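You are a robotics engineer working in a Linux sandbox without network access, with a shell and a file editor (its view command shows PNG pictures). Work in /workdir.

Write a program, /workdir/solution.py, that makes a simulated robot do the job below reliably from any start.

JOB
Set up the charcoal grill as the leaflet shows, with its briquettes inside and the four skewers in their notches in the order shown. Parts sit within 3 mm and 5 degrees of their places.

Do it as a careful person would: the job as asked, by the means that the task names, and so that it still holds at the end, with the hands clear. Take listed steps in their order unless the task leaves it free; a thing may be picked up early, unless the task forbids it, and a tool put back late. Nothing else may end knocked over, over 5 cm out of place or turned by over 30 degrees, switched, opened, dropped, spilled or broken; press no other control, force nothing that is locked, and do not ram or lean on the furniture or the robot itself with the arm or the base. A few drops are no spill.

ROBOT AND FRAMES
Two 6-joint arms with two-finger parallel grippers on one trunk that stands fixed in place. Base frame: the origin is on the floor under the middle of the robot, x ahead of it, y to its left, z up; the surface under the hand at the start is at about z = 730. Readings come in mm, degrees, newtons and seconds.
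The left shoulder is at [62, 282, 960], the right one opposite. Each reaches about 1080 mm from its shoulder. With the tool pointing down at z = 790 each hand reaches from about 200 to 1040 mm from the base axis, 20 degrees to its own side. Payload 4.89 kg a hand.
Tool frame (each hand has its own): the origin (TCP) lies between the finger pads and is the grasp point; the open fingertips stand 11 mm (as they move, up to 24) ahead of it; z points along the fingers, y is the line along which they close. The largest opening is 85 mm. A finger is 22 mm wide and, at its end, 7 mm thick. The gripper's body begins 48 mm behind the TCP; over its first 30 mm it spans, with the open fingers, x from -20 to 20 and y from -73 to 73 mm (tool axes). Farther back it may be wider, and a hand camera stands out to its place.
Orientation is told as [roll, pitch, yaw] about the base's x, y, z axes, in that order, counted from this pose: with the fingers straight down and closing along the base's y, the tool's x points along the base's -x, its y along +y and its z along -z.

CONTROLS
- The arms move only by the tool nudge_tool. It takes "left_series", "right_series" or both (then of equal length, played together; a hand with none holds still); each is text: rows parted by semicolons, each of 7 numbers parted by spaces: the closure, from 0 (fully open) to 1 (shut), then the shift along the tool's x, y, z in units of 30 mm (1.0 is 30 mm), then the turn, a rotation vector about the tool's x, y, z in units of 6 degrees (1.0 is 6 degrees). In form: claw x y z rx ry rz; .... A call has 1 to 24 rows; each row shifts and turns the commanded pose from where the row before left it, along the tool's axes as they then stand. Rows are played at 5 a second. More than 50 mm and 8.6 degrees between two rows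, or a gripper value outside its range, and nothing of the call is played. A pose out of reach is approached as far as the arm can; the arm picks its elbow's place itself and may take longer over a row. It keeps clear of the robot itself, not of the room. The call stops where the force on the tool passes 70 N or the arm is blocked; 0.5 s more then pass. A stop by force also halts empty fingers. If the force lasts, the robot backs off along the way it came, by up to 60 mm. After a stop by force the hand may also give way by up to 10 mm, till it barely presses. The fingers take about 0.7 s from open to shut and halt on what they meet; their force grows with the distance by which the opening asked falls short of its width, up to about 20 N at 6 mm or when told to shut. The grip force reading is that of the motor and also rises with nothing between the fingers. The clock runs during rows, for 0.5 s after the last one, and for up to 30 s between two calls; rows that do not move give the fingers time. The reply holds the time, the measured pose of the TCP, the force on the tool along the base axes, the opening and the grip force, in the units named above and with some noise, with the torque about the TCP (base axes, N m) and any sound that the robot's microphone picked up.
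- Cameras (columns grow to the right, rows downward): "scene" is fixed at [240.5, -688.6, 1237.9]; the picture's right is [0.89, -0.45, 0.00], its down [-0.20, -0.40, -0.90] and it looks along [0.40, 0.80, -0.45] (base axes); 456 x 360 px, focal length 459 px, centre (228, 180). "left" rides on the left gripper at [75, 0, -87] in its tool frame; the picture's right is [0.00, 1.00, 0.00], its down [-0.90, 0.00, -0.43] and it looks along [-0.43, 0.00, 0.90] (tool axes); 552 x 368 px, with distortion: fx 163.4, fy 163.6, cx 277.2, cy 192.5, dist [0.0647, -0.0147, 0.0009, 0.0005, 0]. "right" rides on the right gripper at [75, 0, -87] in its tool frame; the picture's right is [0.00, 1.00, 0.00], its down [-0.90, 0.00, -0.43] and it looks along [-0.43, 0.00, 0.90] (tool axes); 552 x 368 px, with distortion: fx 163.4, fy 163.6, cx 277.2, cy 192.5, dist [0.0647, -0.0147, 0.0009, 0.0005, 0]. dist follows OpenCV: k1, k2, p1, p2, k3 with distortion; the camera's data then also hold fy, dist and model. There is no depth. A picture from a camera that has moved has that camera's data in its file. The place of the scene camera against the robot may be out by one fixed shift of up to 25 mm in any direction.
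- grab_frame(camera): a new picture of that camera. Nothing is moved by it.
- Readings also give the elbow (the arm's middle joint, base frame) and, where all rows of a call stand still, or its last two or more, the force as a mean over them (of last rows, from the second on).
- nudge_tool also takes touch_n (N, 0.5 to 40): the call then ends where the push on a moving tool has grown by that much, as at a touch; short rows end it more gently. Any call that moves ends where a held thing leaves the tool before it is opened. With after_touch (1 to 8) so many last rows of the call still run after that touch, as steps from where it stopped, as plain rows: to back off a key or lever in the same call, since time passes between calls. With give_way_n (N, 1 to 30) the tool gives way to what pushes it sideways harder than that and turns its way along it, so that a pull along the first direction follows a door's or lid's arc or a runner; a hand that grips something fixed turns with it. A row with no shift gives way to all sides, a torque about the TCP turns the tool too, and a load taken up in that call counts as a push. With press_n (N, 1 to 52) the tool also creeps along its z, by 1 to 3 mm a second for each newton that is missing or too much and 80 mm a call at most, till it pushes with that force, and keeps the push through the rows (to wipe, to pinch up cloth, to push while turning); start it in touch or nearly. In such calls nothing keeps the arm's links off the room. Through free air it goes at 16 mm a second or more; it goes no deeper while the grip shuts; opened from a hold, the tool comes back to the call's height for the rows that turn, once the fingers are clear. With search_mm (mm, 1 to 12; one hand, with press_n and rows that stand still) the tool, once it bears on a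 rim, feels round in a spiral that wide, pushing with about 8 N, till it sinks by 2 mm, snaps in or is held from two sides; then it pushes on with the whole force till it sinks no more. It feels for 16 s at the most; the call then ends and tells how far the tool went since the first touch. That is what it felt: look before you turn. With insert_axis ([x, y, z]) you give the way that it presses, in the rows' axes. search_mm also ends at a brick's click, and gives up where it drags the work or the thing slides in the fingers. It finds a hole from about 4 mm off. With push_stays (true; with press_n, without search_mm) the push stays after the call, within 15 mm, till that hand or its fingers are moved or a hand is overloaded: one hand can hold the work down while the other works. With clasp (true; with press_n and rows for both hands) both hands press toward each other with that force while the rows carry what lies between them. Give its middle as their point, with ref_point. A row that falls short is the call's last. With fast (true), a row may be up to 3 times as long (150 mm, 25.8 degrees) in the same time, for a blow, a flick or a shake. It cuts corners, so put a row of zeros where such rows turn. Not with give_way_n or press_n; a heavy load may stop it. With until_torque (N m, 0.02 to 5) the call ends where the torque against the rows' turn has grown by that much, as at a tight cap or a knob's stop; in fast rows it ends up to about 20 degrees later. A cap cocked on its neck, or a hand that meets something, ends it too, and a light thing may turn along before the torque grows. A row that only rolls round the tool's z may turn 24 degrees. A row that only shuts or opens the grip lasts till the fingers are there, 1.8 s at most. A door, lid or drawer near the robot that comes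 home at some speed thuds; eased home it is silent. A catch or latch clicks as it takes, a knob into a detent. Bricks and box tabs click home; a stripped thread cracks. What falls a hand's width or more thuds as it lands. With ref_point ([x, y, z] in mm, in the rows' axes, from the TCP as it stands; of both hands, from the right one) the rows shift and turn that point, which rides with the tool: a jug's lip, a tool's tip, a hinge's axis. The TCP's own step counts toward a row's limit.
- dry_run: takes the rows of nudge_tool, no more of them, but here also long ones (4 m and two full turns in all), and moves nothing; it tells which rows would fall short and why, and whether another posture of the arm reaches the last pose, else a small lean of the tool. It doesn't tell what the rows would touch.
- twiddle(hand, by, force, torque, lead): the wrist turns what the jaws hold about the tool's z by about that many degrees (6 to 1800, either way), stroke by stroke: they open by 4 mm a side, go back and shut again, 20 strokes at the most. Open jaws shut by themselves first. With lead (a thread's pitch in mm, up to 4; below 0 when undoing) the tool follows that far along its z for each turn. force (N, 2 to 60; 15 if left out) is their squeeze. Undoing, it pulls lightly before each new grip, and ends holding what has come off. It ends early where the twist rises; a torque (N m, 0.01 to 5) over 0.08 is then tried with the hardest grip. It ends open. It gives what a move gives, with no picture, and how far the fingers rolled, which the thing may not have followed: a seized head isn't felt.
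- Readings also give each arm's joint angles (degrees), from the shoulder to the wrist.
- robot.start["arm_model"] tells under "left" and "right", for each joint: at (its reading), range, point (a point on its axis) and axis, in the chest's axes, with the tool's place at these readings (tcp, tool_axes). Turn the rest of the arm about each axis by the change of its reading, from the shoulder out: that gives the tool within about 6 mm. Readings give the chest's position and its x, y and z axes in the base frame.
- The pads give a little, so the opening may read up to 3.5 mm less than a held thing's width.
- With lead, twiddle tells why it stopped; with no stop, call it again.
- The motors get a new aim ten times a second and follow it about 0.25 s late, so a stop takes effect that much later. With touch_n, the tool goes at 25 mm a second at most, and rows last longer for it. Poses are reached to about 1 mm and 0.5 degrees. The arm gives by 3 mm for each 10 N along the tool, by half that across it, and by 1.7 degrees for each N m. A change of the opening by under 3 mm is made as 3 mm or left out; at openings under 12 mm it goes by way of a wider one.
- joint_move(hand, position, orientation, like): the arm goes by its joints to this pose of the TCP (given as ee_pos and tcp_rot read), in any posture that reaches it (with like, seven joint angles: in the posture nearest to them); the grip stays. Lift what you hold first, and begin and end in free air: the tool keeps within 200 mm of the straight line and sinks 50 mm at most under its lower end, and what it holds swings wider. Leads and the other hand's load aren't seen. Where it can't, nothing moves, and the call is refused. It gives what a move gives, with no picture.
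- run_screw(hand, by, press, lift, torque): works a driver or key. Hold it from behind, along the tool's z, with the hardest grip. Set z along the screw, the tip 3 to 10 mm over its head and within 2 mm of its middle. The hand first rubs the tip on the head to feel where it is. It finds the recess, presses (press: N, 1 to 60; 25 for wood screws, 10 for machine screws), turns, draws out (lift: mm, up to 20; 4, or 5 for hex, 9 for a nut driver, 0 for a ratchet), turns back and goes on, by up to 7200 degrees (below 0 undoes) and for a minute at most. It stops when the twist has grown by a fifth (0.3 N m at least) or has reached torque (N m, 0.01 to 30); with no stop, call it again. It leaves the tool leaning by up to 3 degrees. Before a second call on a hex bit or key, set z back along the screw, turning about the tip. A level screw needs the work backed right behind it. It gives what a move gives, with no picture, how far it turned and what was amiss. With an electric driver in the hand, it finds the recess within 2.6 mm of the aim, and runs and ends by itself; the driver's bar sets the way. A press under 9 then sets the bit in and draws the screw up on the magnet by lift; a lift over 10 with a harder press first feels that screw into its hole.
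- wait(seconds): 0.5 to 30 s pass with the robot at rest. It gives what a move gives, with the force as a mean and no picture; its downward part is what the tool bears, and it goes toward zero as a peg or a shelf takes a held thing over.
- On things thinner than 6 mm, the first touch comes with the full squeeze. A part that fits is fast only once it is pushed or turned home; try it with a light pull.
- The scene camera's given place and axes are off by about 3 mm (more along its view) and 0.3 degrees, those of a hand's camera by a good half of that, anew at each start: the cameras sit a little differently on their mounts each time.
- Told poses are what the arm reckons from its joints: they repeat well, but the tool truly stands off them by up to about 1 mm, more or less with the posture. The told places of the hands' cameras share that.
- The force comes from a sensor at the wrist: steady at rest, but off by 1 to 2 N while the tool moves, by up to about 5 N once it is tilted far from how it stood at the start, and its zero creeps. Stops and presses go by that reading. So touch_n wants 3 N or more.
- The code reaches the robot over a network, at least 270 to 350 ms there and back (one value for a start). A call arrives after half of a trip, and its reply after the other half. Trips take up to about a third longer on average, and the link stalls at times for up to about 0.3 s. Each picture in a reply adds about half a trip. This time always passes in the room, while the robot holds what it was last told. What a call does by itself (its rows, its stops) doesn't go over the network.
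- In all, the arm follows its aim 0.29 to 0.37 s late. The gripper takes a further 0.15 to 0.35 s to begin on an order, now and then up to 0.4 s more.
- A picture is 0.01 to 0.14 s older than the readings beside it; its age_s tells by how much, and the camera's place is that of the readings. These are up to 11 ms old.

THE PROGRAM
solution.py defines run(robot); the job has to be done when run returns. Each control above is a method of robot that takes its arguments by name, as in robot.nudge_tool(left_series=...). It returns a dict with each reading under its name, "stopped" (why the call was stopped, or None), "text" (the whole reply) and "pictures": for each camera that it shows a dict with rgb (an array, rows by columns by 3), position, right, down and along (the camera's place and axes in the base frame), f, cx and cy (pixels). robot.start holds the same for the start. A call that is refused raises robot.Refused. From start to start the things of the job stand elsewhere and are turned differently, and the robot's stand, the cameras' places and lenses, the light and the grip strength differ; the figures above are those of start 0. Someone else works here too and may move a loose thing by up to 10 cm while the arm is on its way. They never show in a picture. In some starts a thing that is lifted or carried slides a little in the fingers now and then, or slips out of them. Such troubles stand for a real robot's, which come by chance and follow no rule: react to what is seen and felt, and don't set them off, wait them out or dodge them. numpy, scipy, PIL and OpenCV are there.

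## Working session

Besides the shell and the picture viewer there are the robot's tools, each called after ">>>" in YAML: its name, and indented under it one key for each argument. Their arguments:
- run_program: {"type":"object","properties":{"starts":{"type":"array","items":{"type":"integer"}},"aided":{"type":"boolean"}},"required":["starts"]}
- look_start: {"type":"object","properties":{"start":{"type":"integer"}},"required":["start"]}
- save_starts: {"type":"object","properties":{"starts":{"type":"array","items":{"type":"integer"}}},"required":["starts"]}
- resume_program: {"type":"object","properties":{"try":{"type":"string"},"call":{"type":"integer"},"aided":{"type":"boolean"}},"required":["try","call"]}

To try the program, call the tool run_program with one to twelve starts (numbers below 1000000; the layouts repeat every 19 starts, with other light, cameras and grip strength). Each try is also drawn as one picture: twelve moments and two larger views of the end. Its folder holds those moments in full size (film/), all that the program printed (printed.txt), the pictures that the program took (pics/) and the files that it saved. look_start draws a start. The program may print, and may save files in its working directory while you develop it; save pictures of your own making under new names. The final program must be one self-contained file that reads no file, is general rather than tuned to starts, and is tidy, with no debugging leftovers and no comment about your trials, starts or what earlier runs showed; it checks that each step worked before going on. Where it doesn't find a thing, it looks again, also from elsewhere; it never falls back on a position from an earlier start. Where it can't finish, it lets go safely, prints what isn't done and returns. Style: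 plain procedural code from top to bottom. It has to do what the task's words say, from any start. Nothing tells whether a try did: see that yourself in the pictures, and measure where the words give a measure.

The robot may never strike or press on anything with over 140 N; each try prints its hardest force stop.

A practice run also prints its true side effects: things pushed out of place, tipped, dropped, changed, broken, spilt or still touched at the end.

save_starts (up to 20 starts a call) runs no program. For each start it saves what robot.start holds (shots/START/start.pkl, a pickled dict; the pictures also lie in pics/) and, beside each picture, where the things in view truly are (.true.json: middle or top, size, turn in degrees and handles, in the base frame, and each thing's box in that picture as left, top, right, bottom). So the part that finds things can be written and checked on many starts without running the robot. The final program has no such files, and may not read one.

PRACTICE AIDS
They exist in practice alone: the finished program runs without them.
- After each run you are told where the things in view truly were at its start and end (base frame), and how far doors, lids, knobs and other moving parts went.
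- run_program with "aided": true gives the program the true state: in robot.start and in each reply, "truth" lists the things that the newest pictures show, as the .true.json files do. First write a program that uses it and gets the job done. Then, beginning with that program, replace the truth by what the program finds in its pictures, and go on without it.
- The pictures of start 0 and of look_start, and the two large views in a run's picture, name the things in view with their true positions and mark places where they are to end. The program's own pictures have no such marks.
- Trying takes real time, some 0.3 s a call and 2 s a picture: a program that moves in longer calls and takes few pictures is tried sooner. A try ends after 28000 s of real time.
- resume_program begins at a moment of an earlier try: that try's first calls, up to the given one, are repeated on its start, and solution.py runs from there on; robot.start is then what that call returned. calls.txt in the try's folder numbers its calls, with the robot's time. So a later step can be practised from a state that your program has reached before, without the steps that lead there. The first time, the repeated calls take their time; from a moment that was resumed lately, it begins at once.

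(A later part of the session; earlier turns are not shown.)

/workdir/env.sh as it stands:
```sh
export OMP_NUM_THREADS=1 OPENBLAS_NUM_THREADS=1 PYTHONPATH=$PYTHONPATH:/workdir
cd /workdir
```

View /workdir/tmp/ends.png

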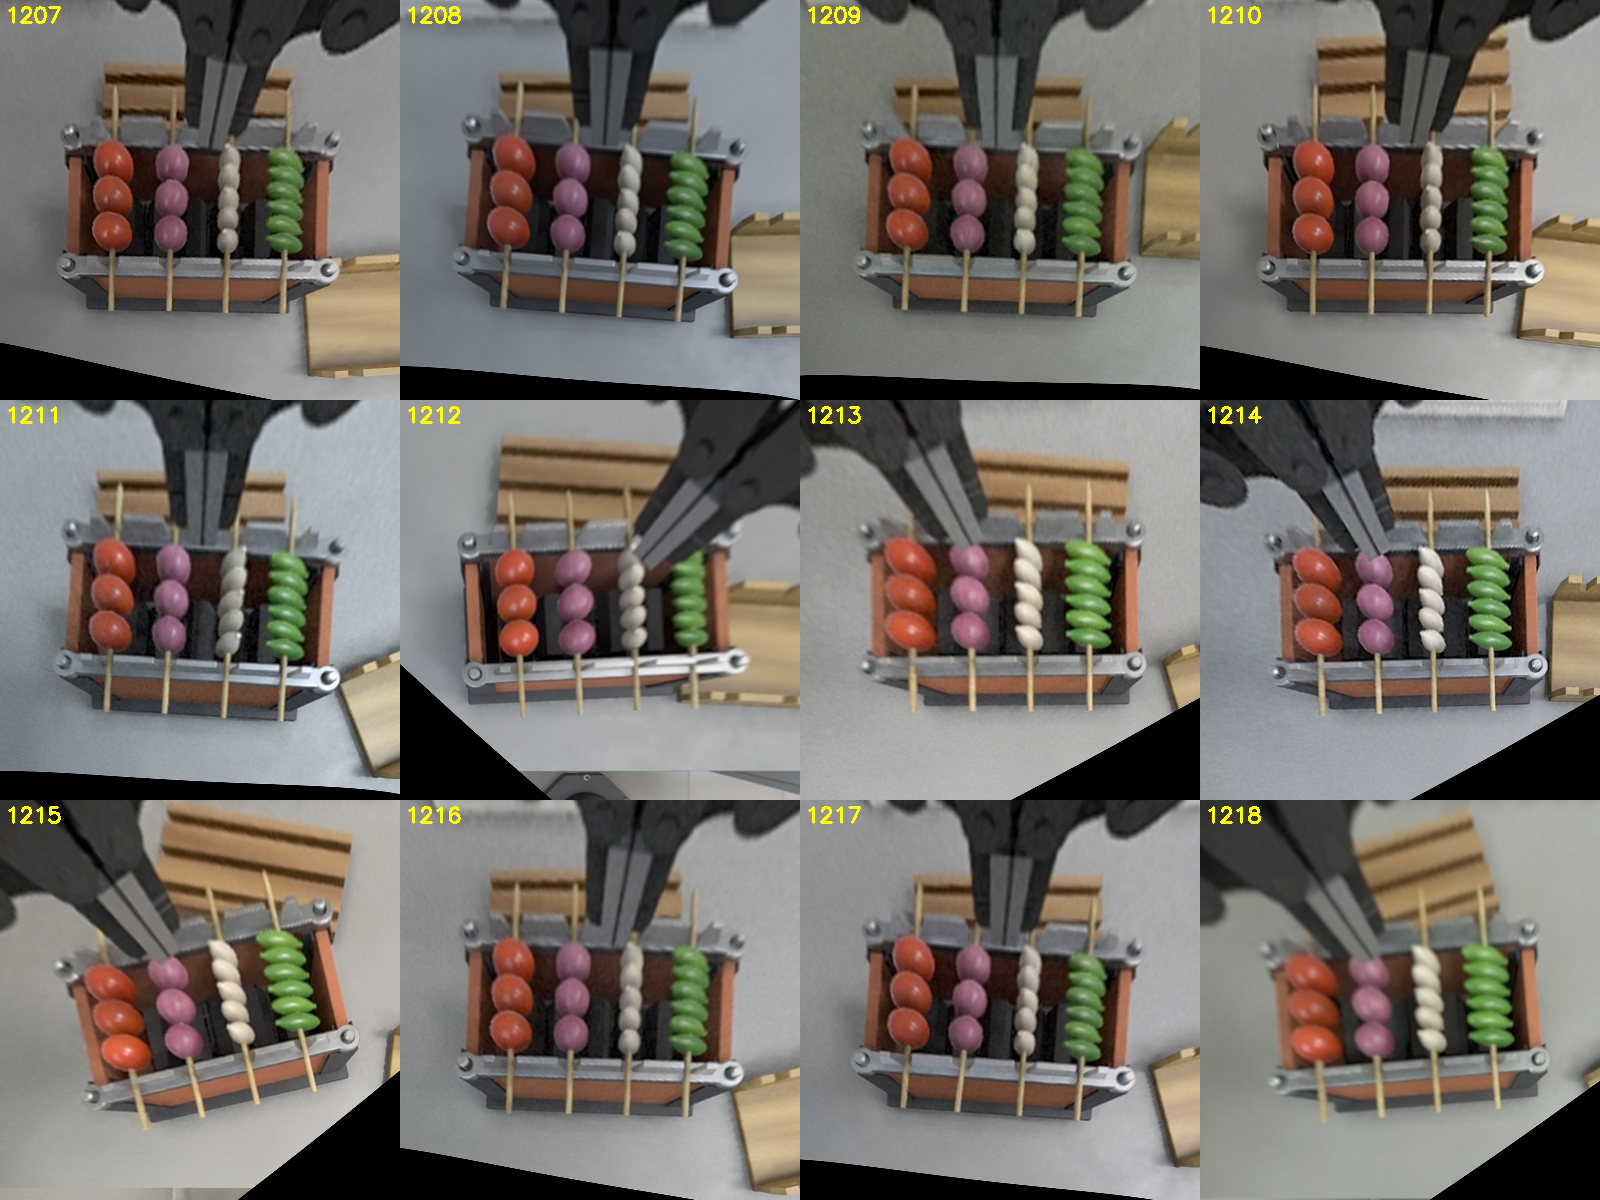

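View /workdir/tmp/m.png

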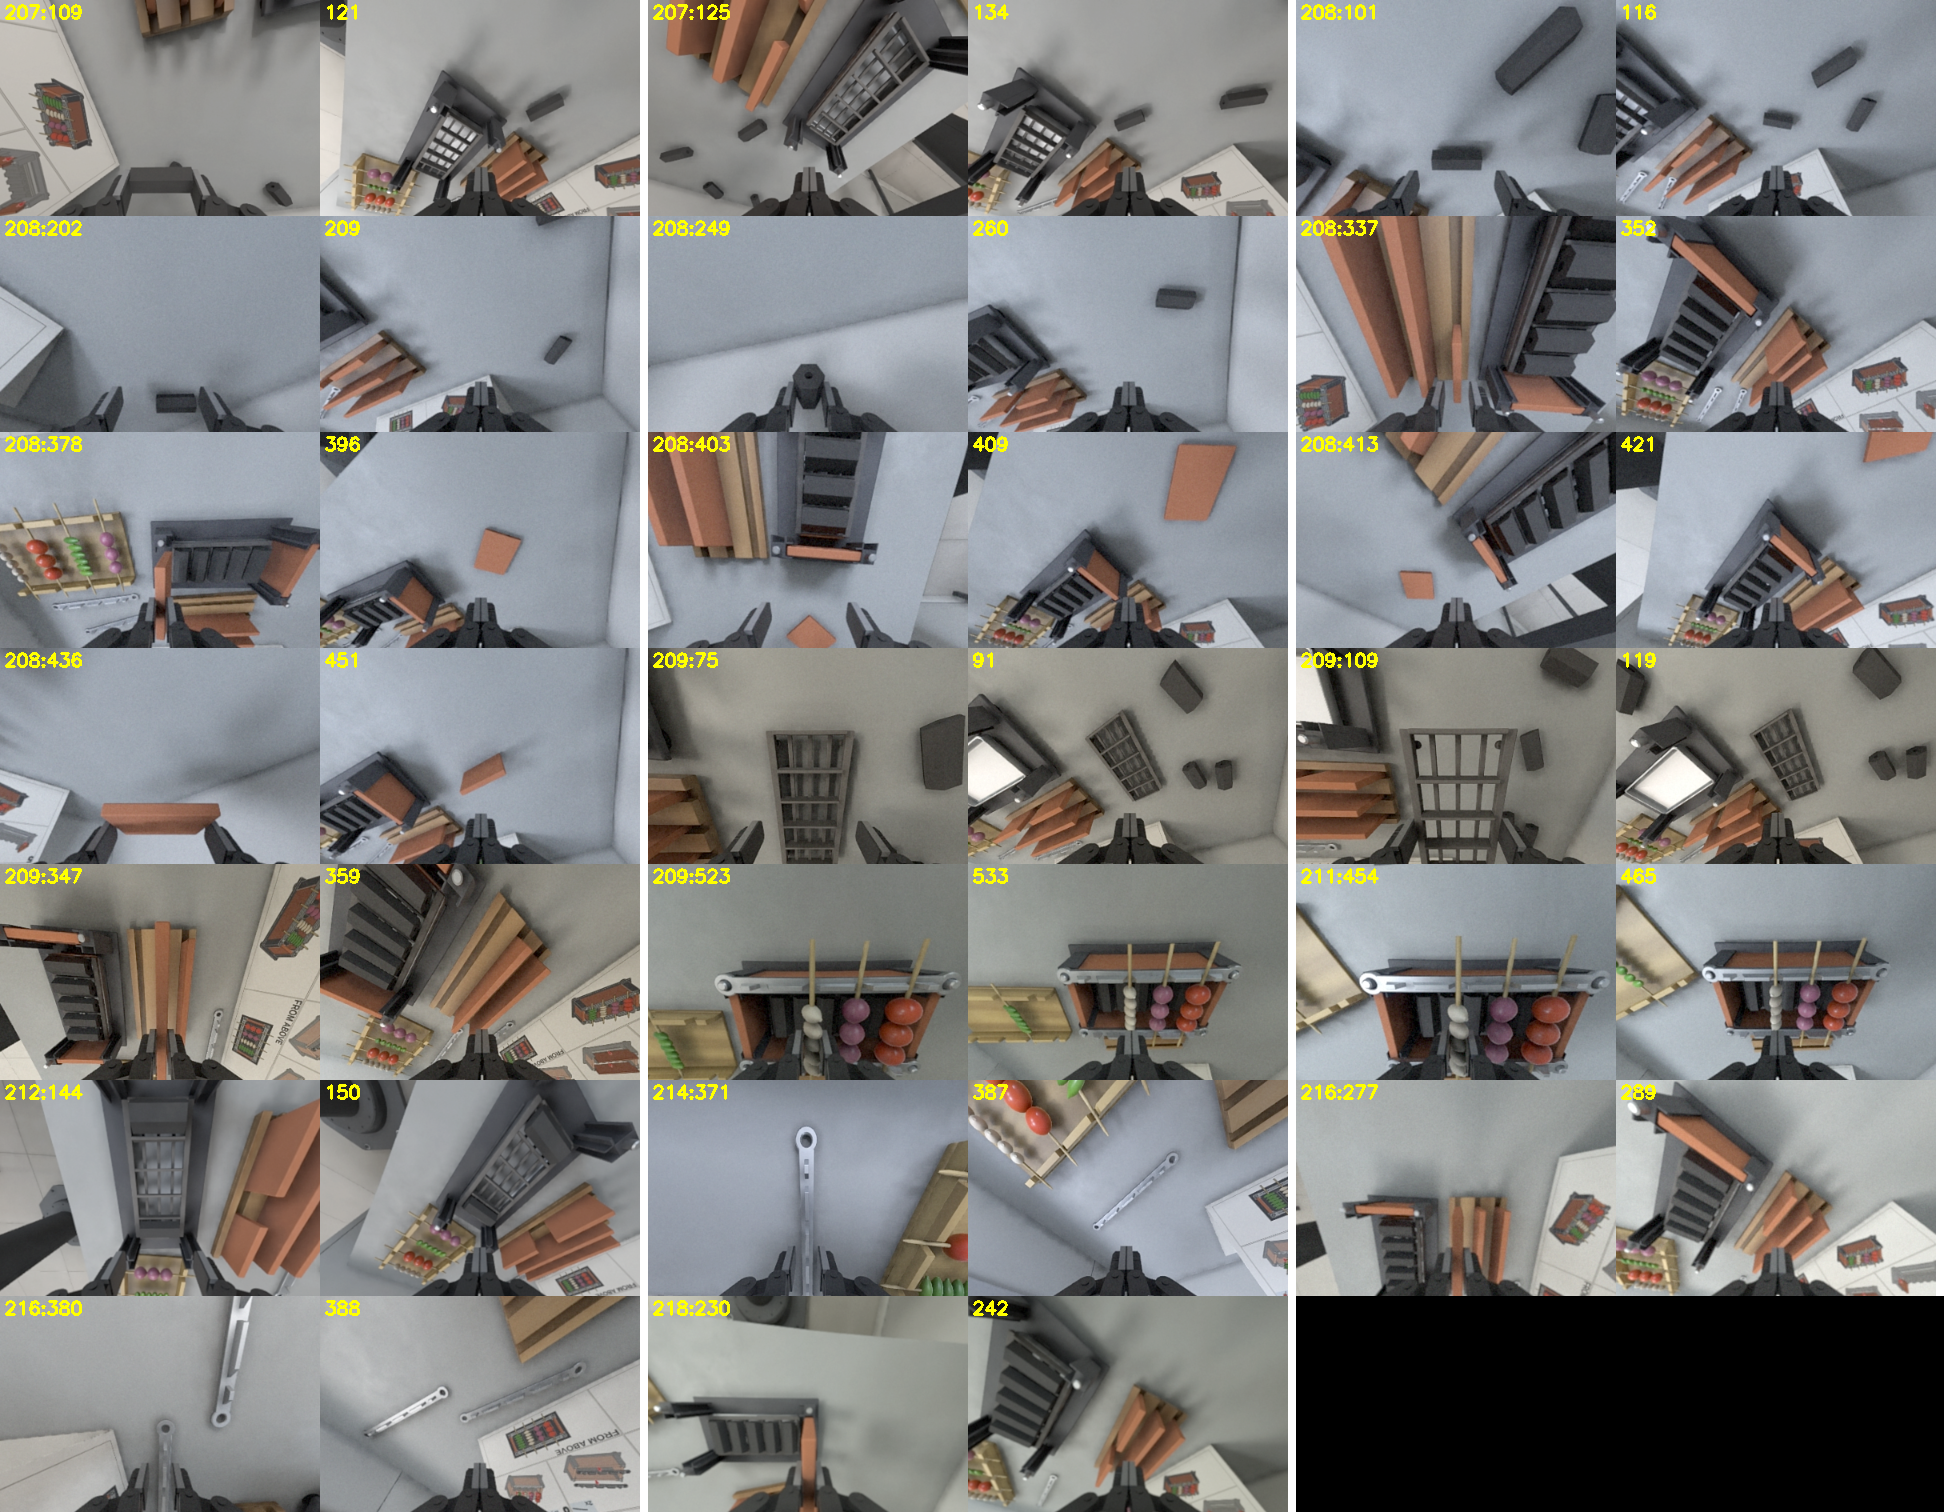

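```bash
cd /workdir && . ./env.sh; cmp solution.py runs/042_start1218/solution.py && cmp solution.py runs/041_start1100/solution.py && echo "solution.py is the file that ran in both batches"; sed -n 1,30p solution.py; echo ...; grep -nE 'truth|open\(|pickle|imwrite|imread|print\(|TODO|debug|trial|\bstart [0-9]|import ' solution.py; echo; grep -n '^ *#' solution.py
```

```text
solution.py is the file that ran in both batches
"""Sets up the charcoal grill as its leaflet shows.

Lengths are in mm and angles in degrees. Poses are 4 x 4 matrices. A hand's frame has its origin at the TCP, z pointing
from the fingertips to the wrist and y along the closing line. A part's frame lies in the middle of its underside.
"""
from functools import cache
from itertools import product

import cv2
import numpy as np
from scipy.spatial import ConvexHull
from scipy.spatial.transform import Rotation

TABLE = 730.0
TABLE_DEPTH, TABLE_WIDTH = 714.0, 968.0
SIDE = {'left': 1, 'right': -1}
FULL_OPENING = 85.0

state = {}


class Trouble(Exception):
    """Something that keeps the job from being finished."""


class Slipped(Exception):
    """The held part has left the fingers."""


# ---------------------------------------------------------------- poses and convex solids
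...
6:from functools import cache
7:from itertools import product
9:import cv2
10:import numpy as np
11:from scipy.spatial import ConvexHull
12:from scipy.spatial.transform import Rotation
398:            trials = np.vstack([change, change + share * slack * random.uniform(-1, 1, (1200, 6))])
399:            columns = np.clip(np.rint((trials @ shifts.T - offsets[1]) / step).astype(int), 0, hills.shape[1] - 1)
400:            scores = hills[rows, columns] @ importance - 0.01 * (((trials - centre) / slack) ** 2).sum(1)
401:            change = trials[scores.argmax()]
533:def footprint(solids, origin, shape):
551:    inside = footprint(marked, (-half * CELL, -half * CELL), edges.shape[:2])
565:    layers[footprint([box(front + 8, back, right + 14, left - 14, 0, 1)], wider[::2], layers.shape[:2]) == 0] = 0
1142:    trials = [(guess, (4, 4, 4, 4, 4, 4), 0, None) for guess in guesses[:6]]
1143:    trials += [(thing['pose'] @ pose(roll=lean), (4, 4, 4, 4, 4, 4), 0, None) for lean in range(-24, 25, 8)
1145:    trials += [(most_alike(name, resting(name, guess), thing['pose']), (5, 5, 0.3, 0.3, 0.3, 4), 0.1, None)
1147:    trials += [(base @ place, (1.5, 1.5, 0.5, 0.3, 0.3, 1), trust, place) for place in free_places(name)
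1150:    for guess, slack, bonus, place in trials:
1677:    print('Stopped: %s. Not in place: %s.' % (reason, ', '.join(steps_left())))

30:# ---------------------------------------------------------------- poses and convex solids
141:# ---------------------------------------------------------------- the things on the table
257:# ---------------------------------------------------------------- the gripper and its camera
260:# Edges of the left half of the fully open gripper, from which a camera's true mount is found.
338:# ---------------------------------------------------------------- fitting a model's edges to pictures
496:# ---------------------------------------------------------------- searching the table
653:# ---------------------------------------------------------------- searching for a part that has fallen
771:# ---------------------------------------------------------------- moving the arms
774:# The units of a row of nudge_tool; the tool's x and z point the other way than those of a hand's frame.
979:# ---------------------------------------------------------------- learning the room
1051:# ---------------------------------------------------------------- keeping track of the things
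1233:# ---------------------------------------------------------------- planning a grasp
1275:# For each kind: its places in the base's frame, the height above them at which it first comes near its guides,
1276:# and the height from which on it may be let go.
1445:# ---------------------------------------------------------------- taking and placing
```

View /workdir/runs/042_start1208/film.png

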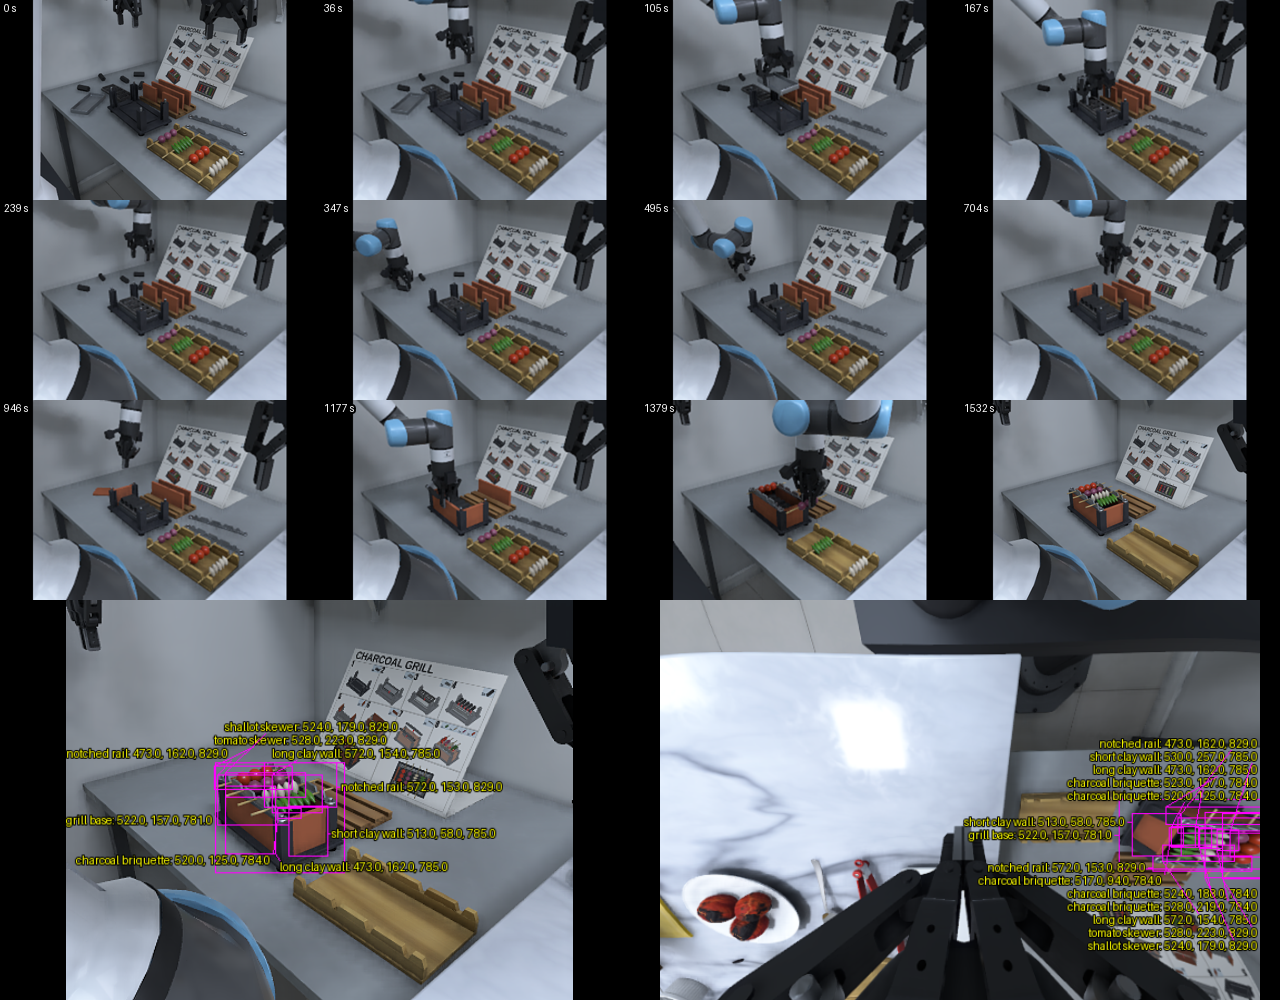

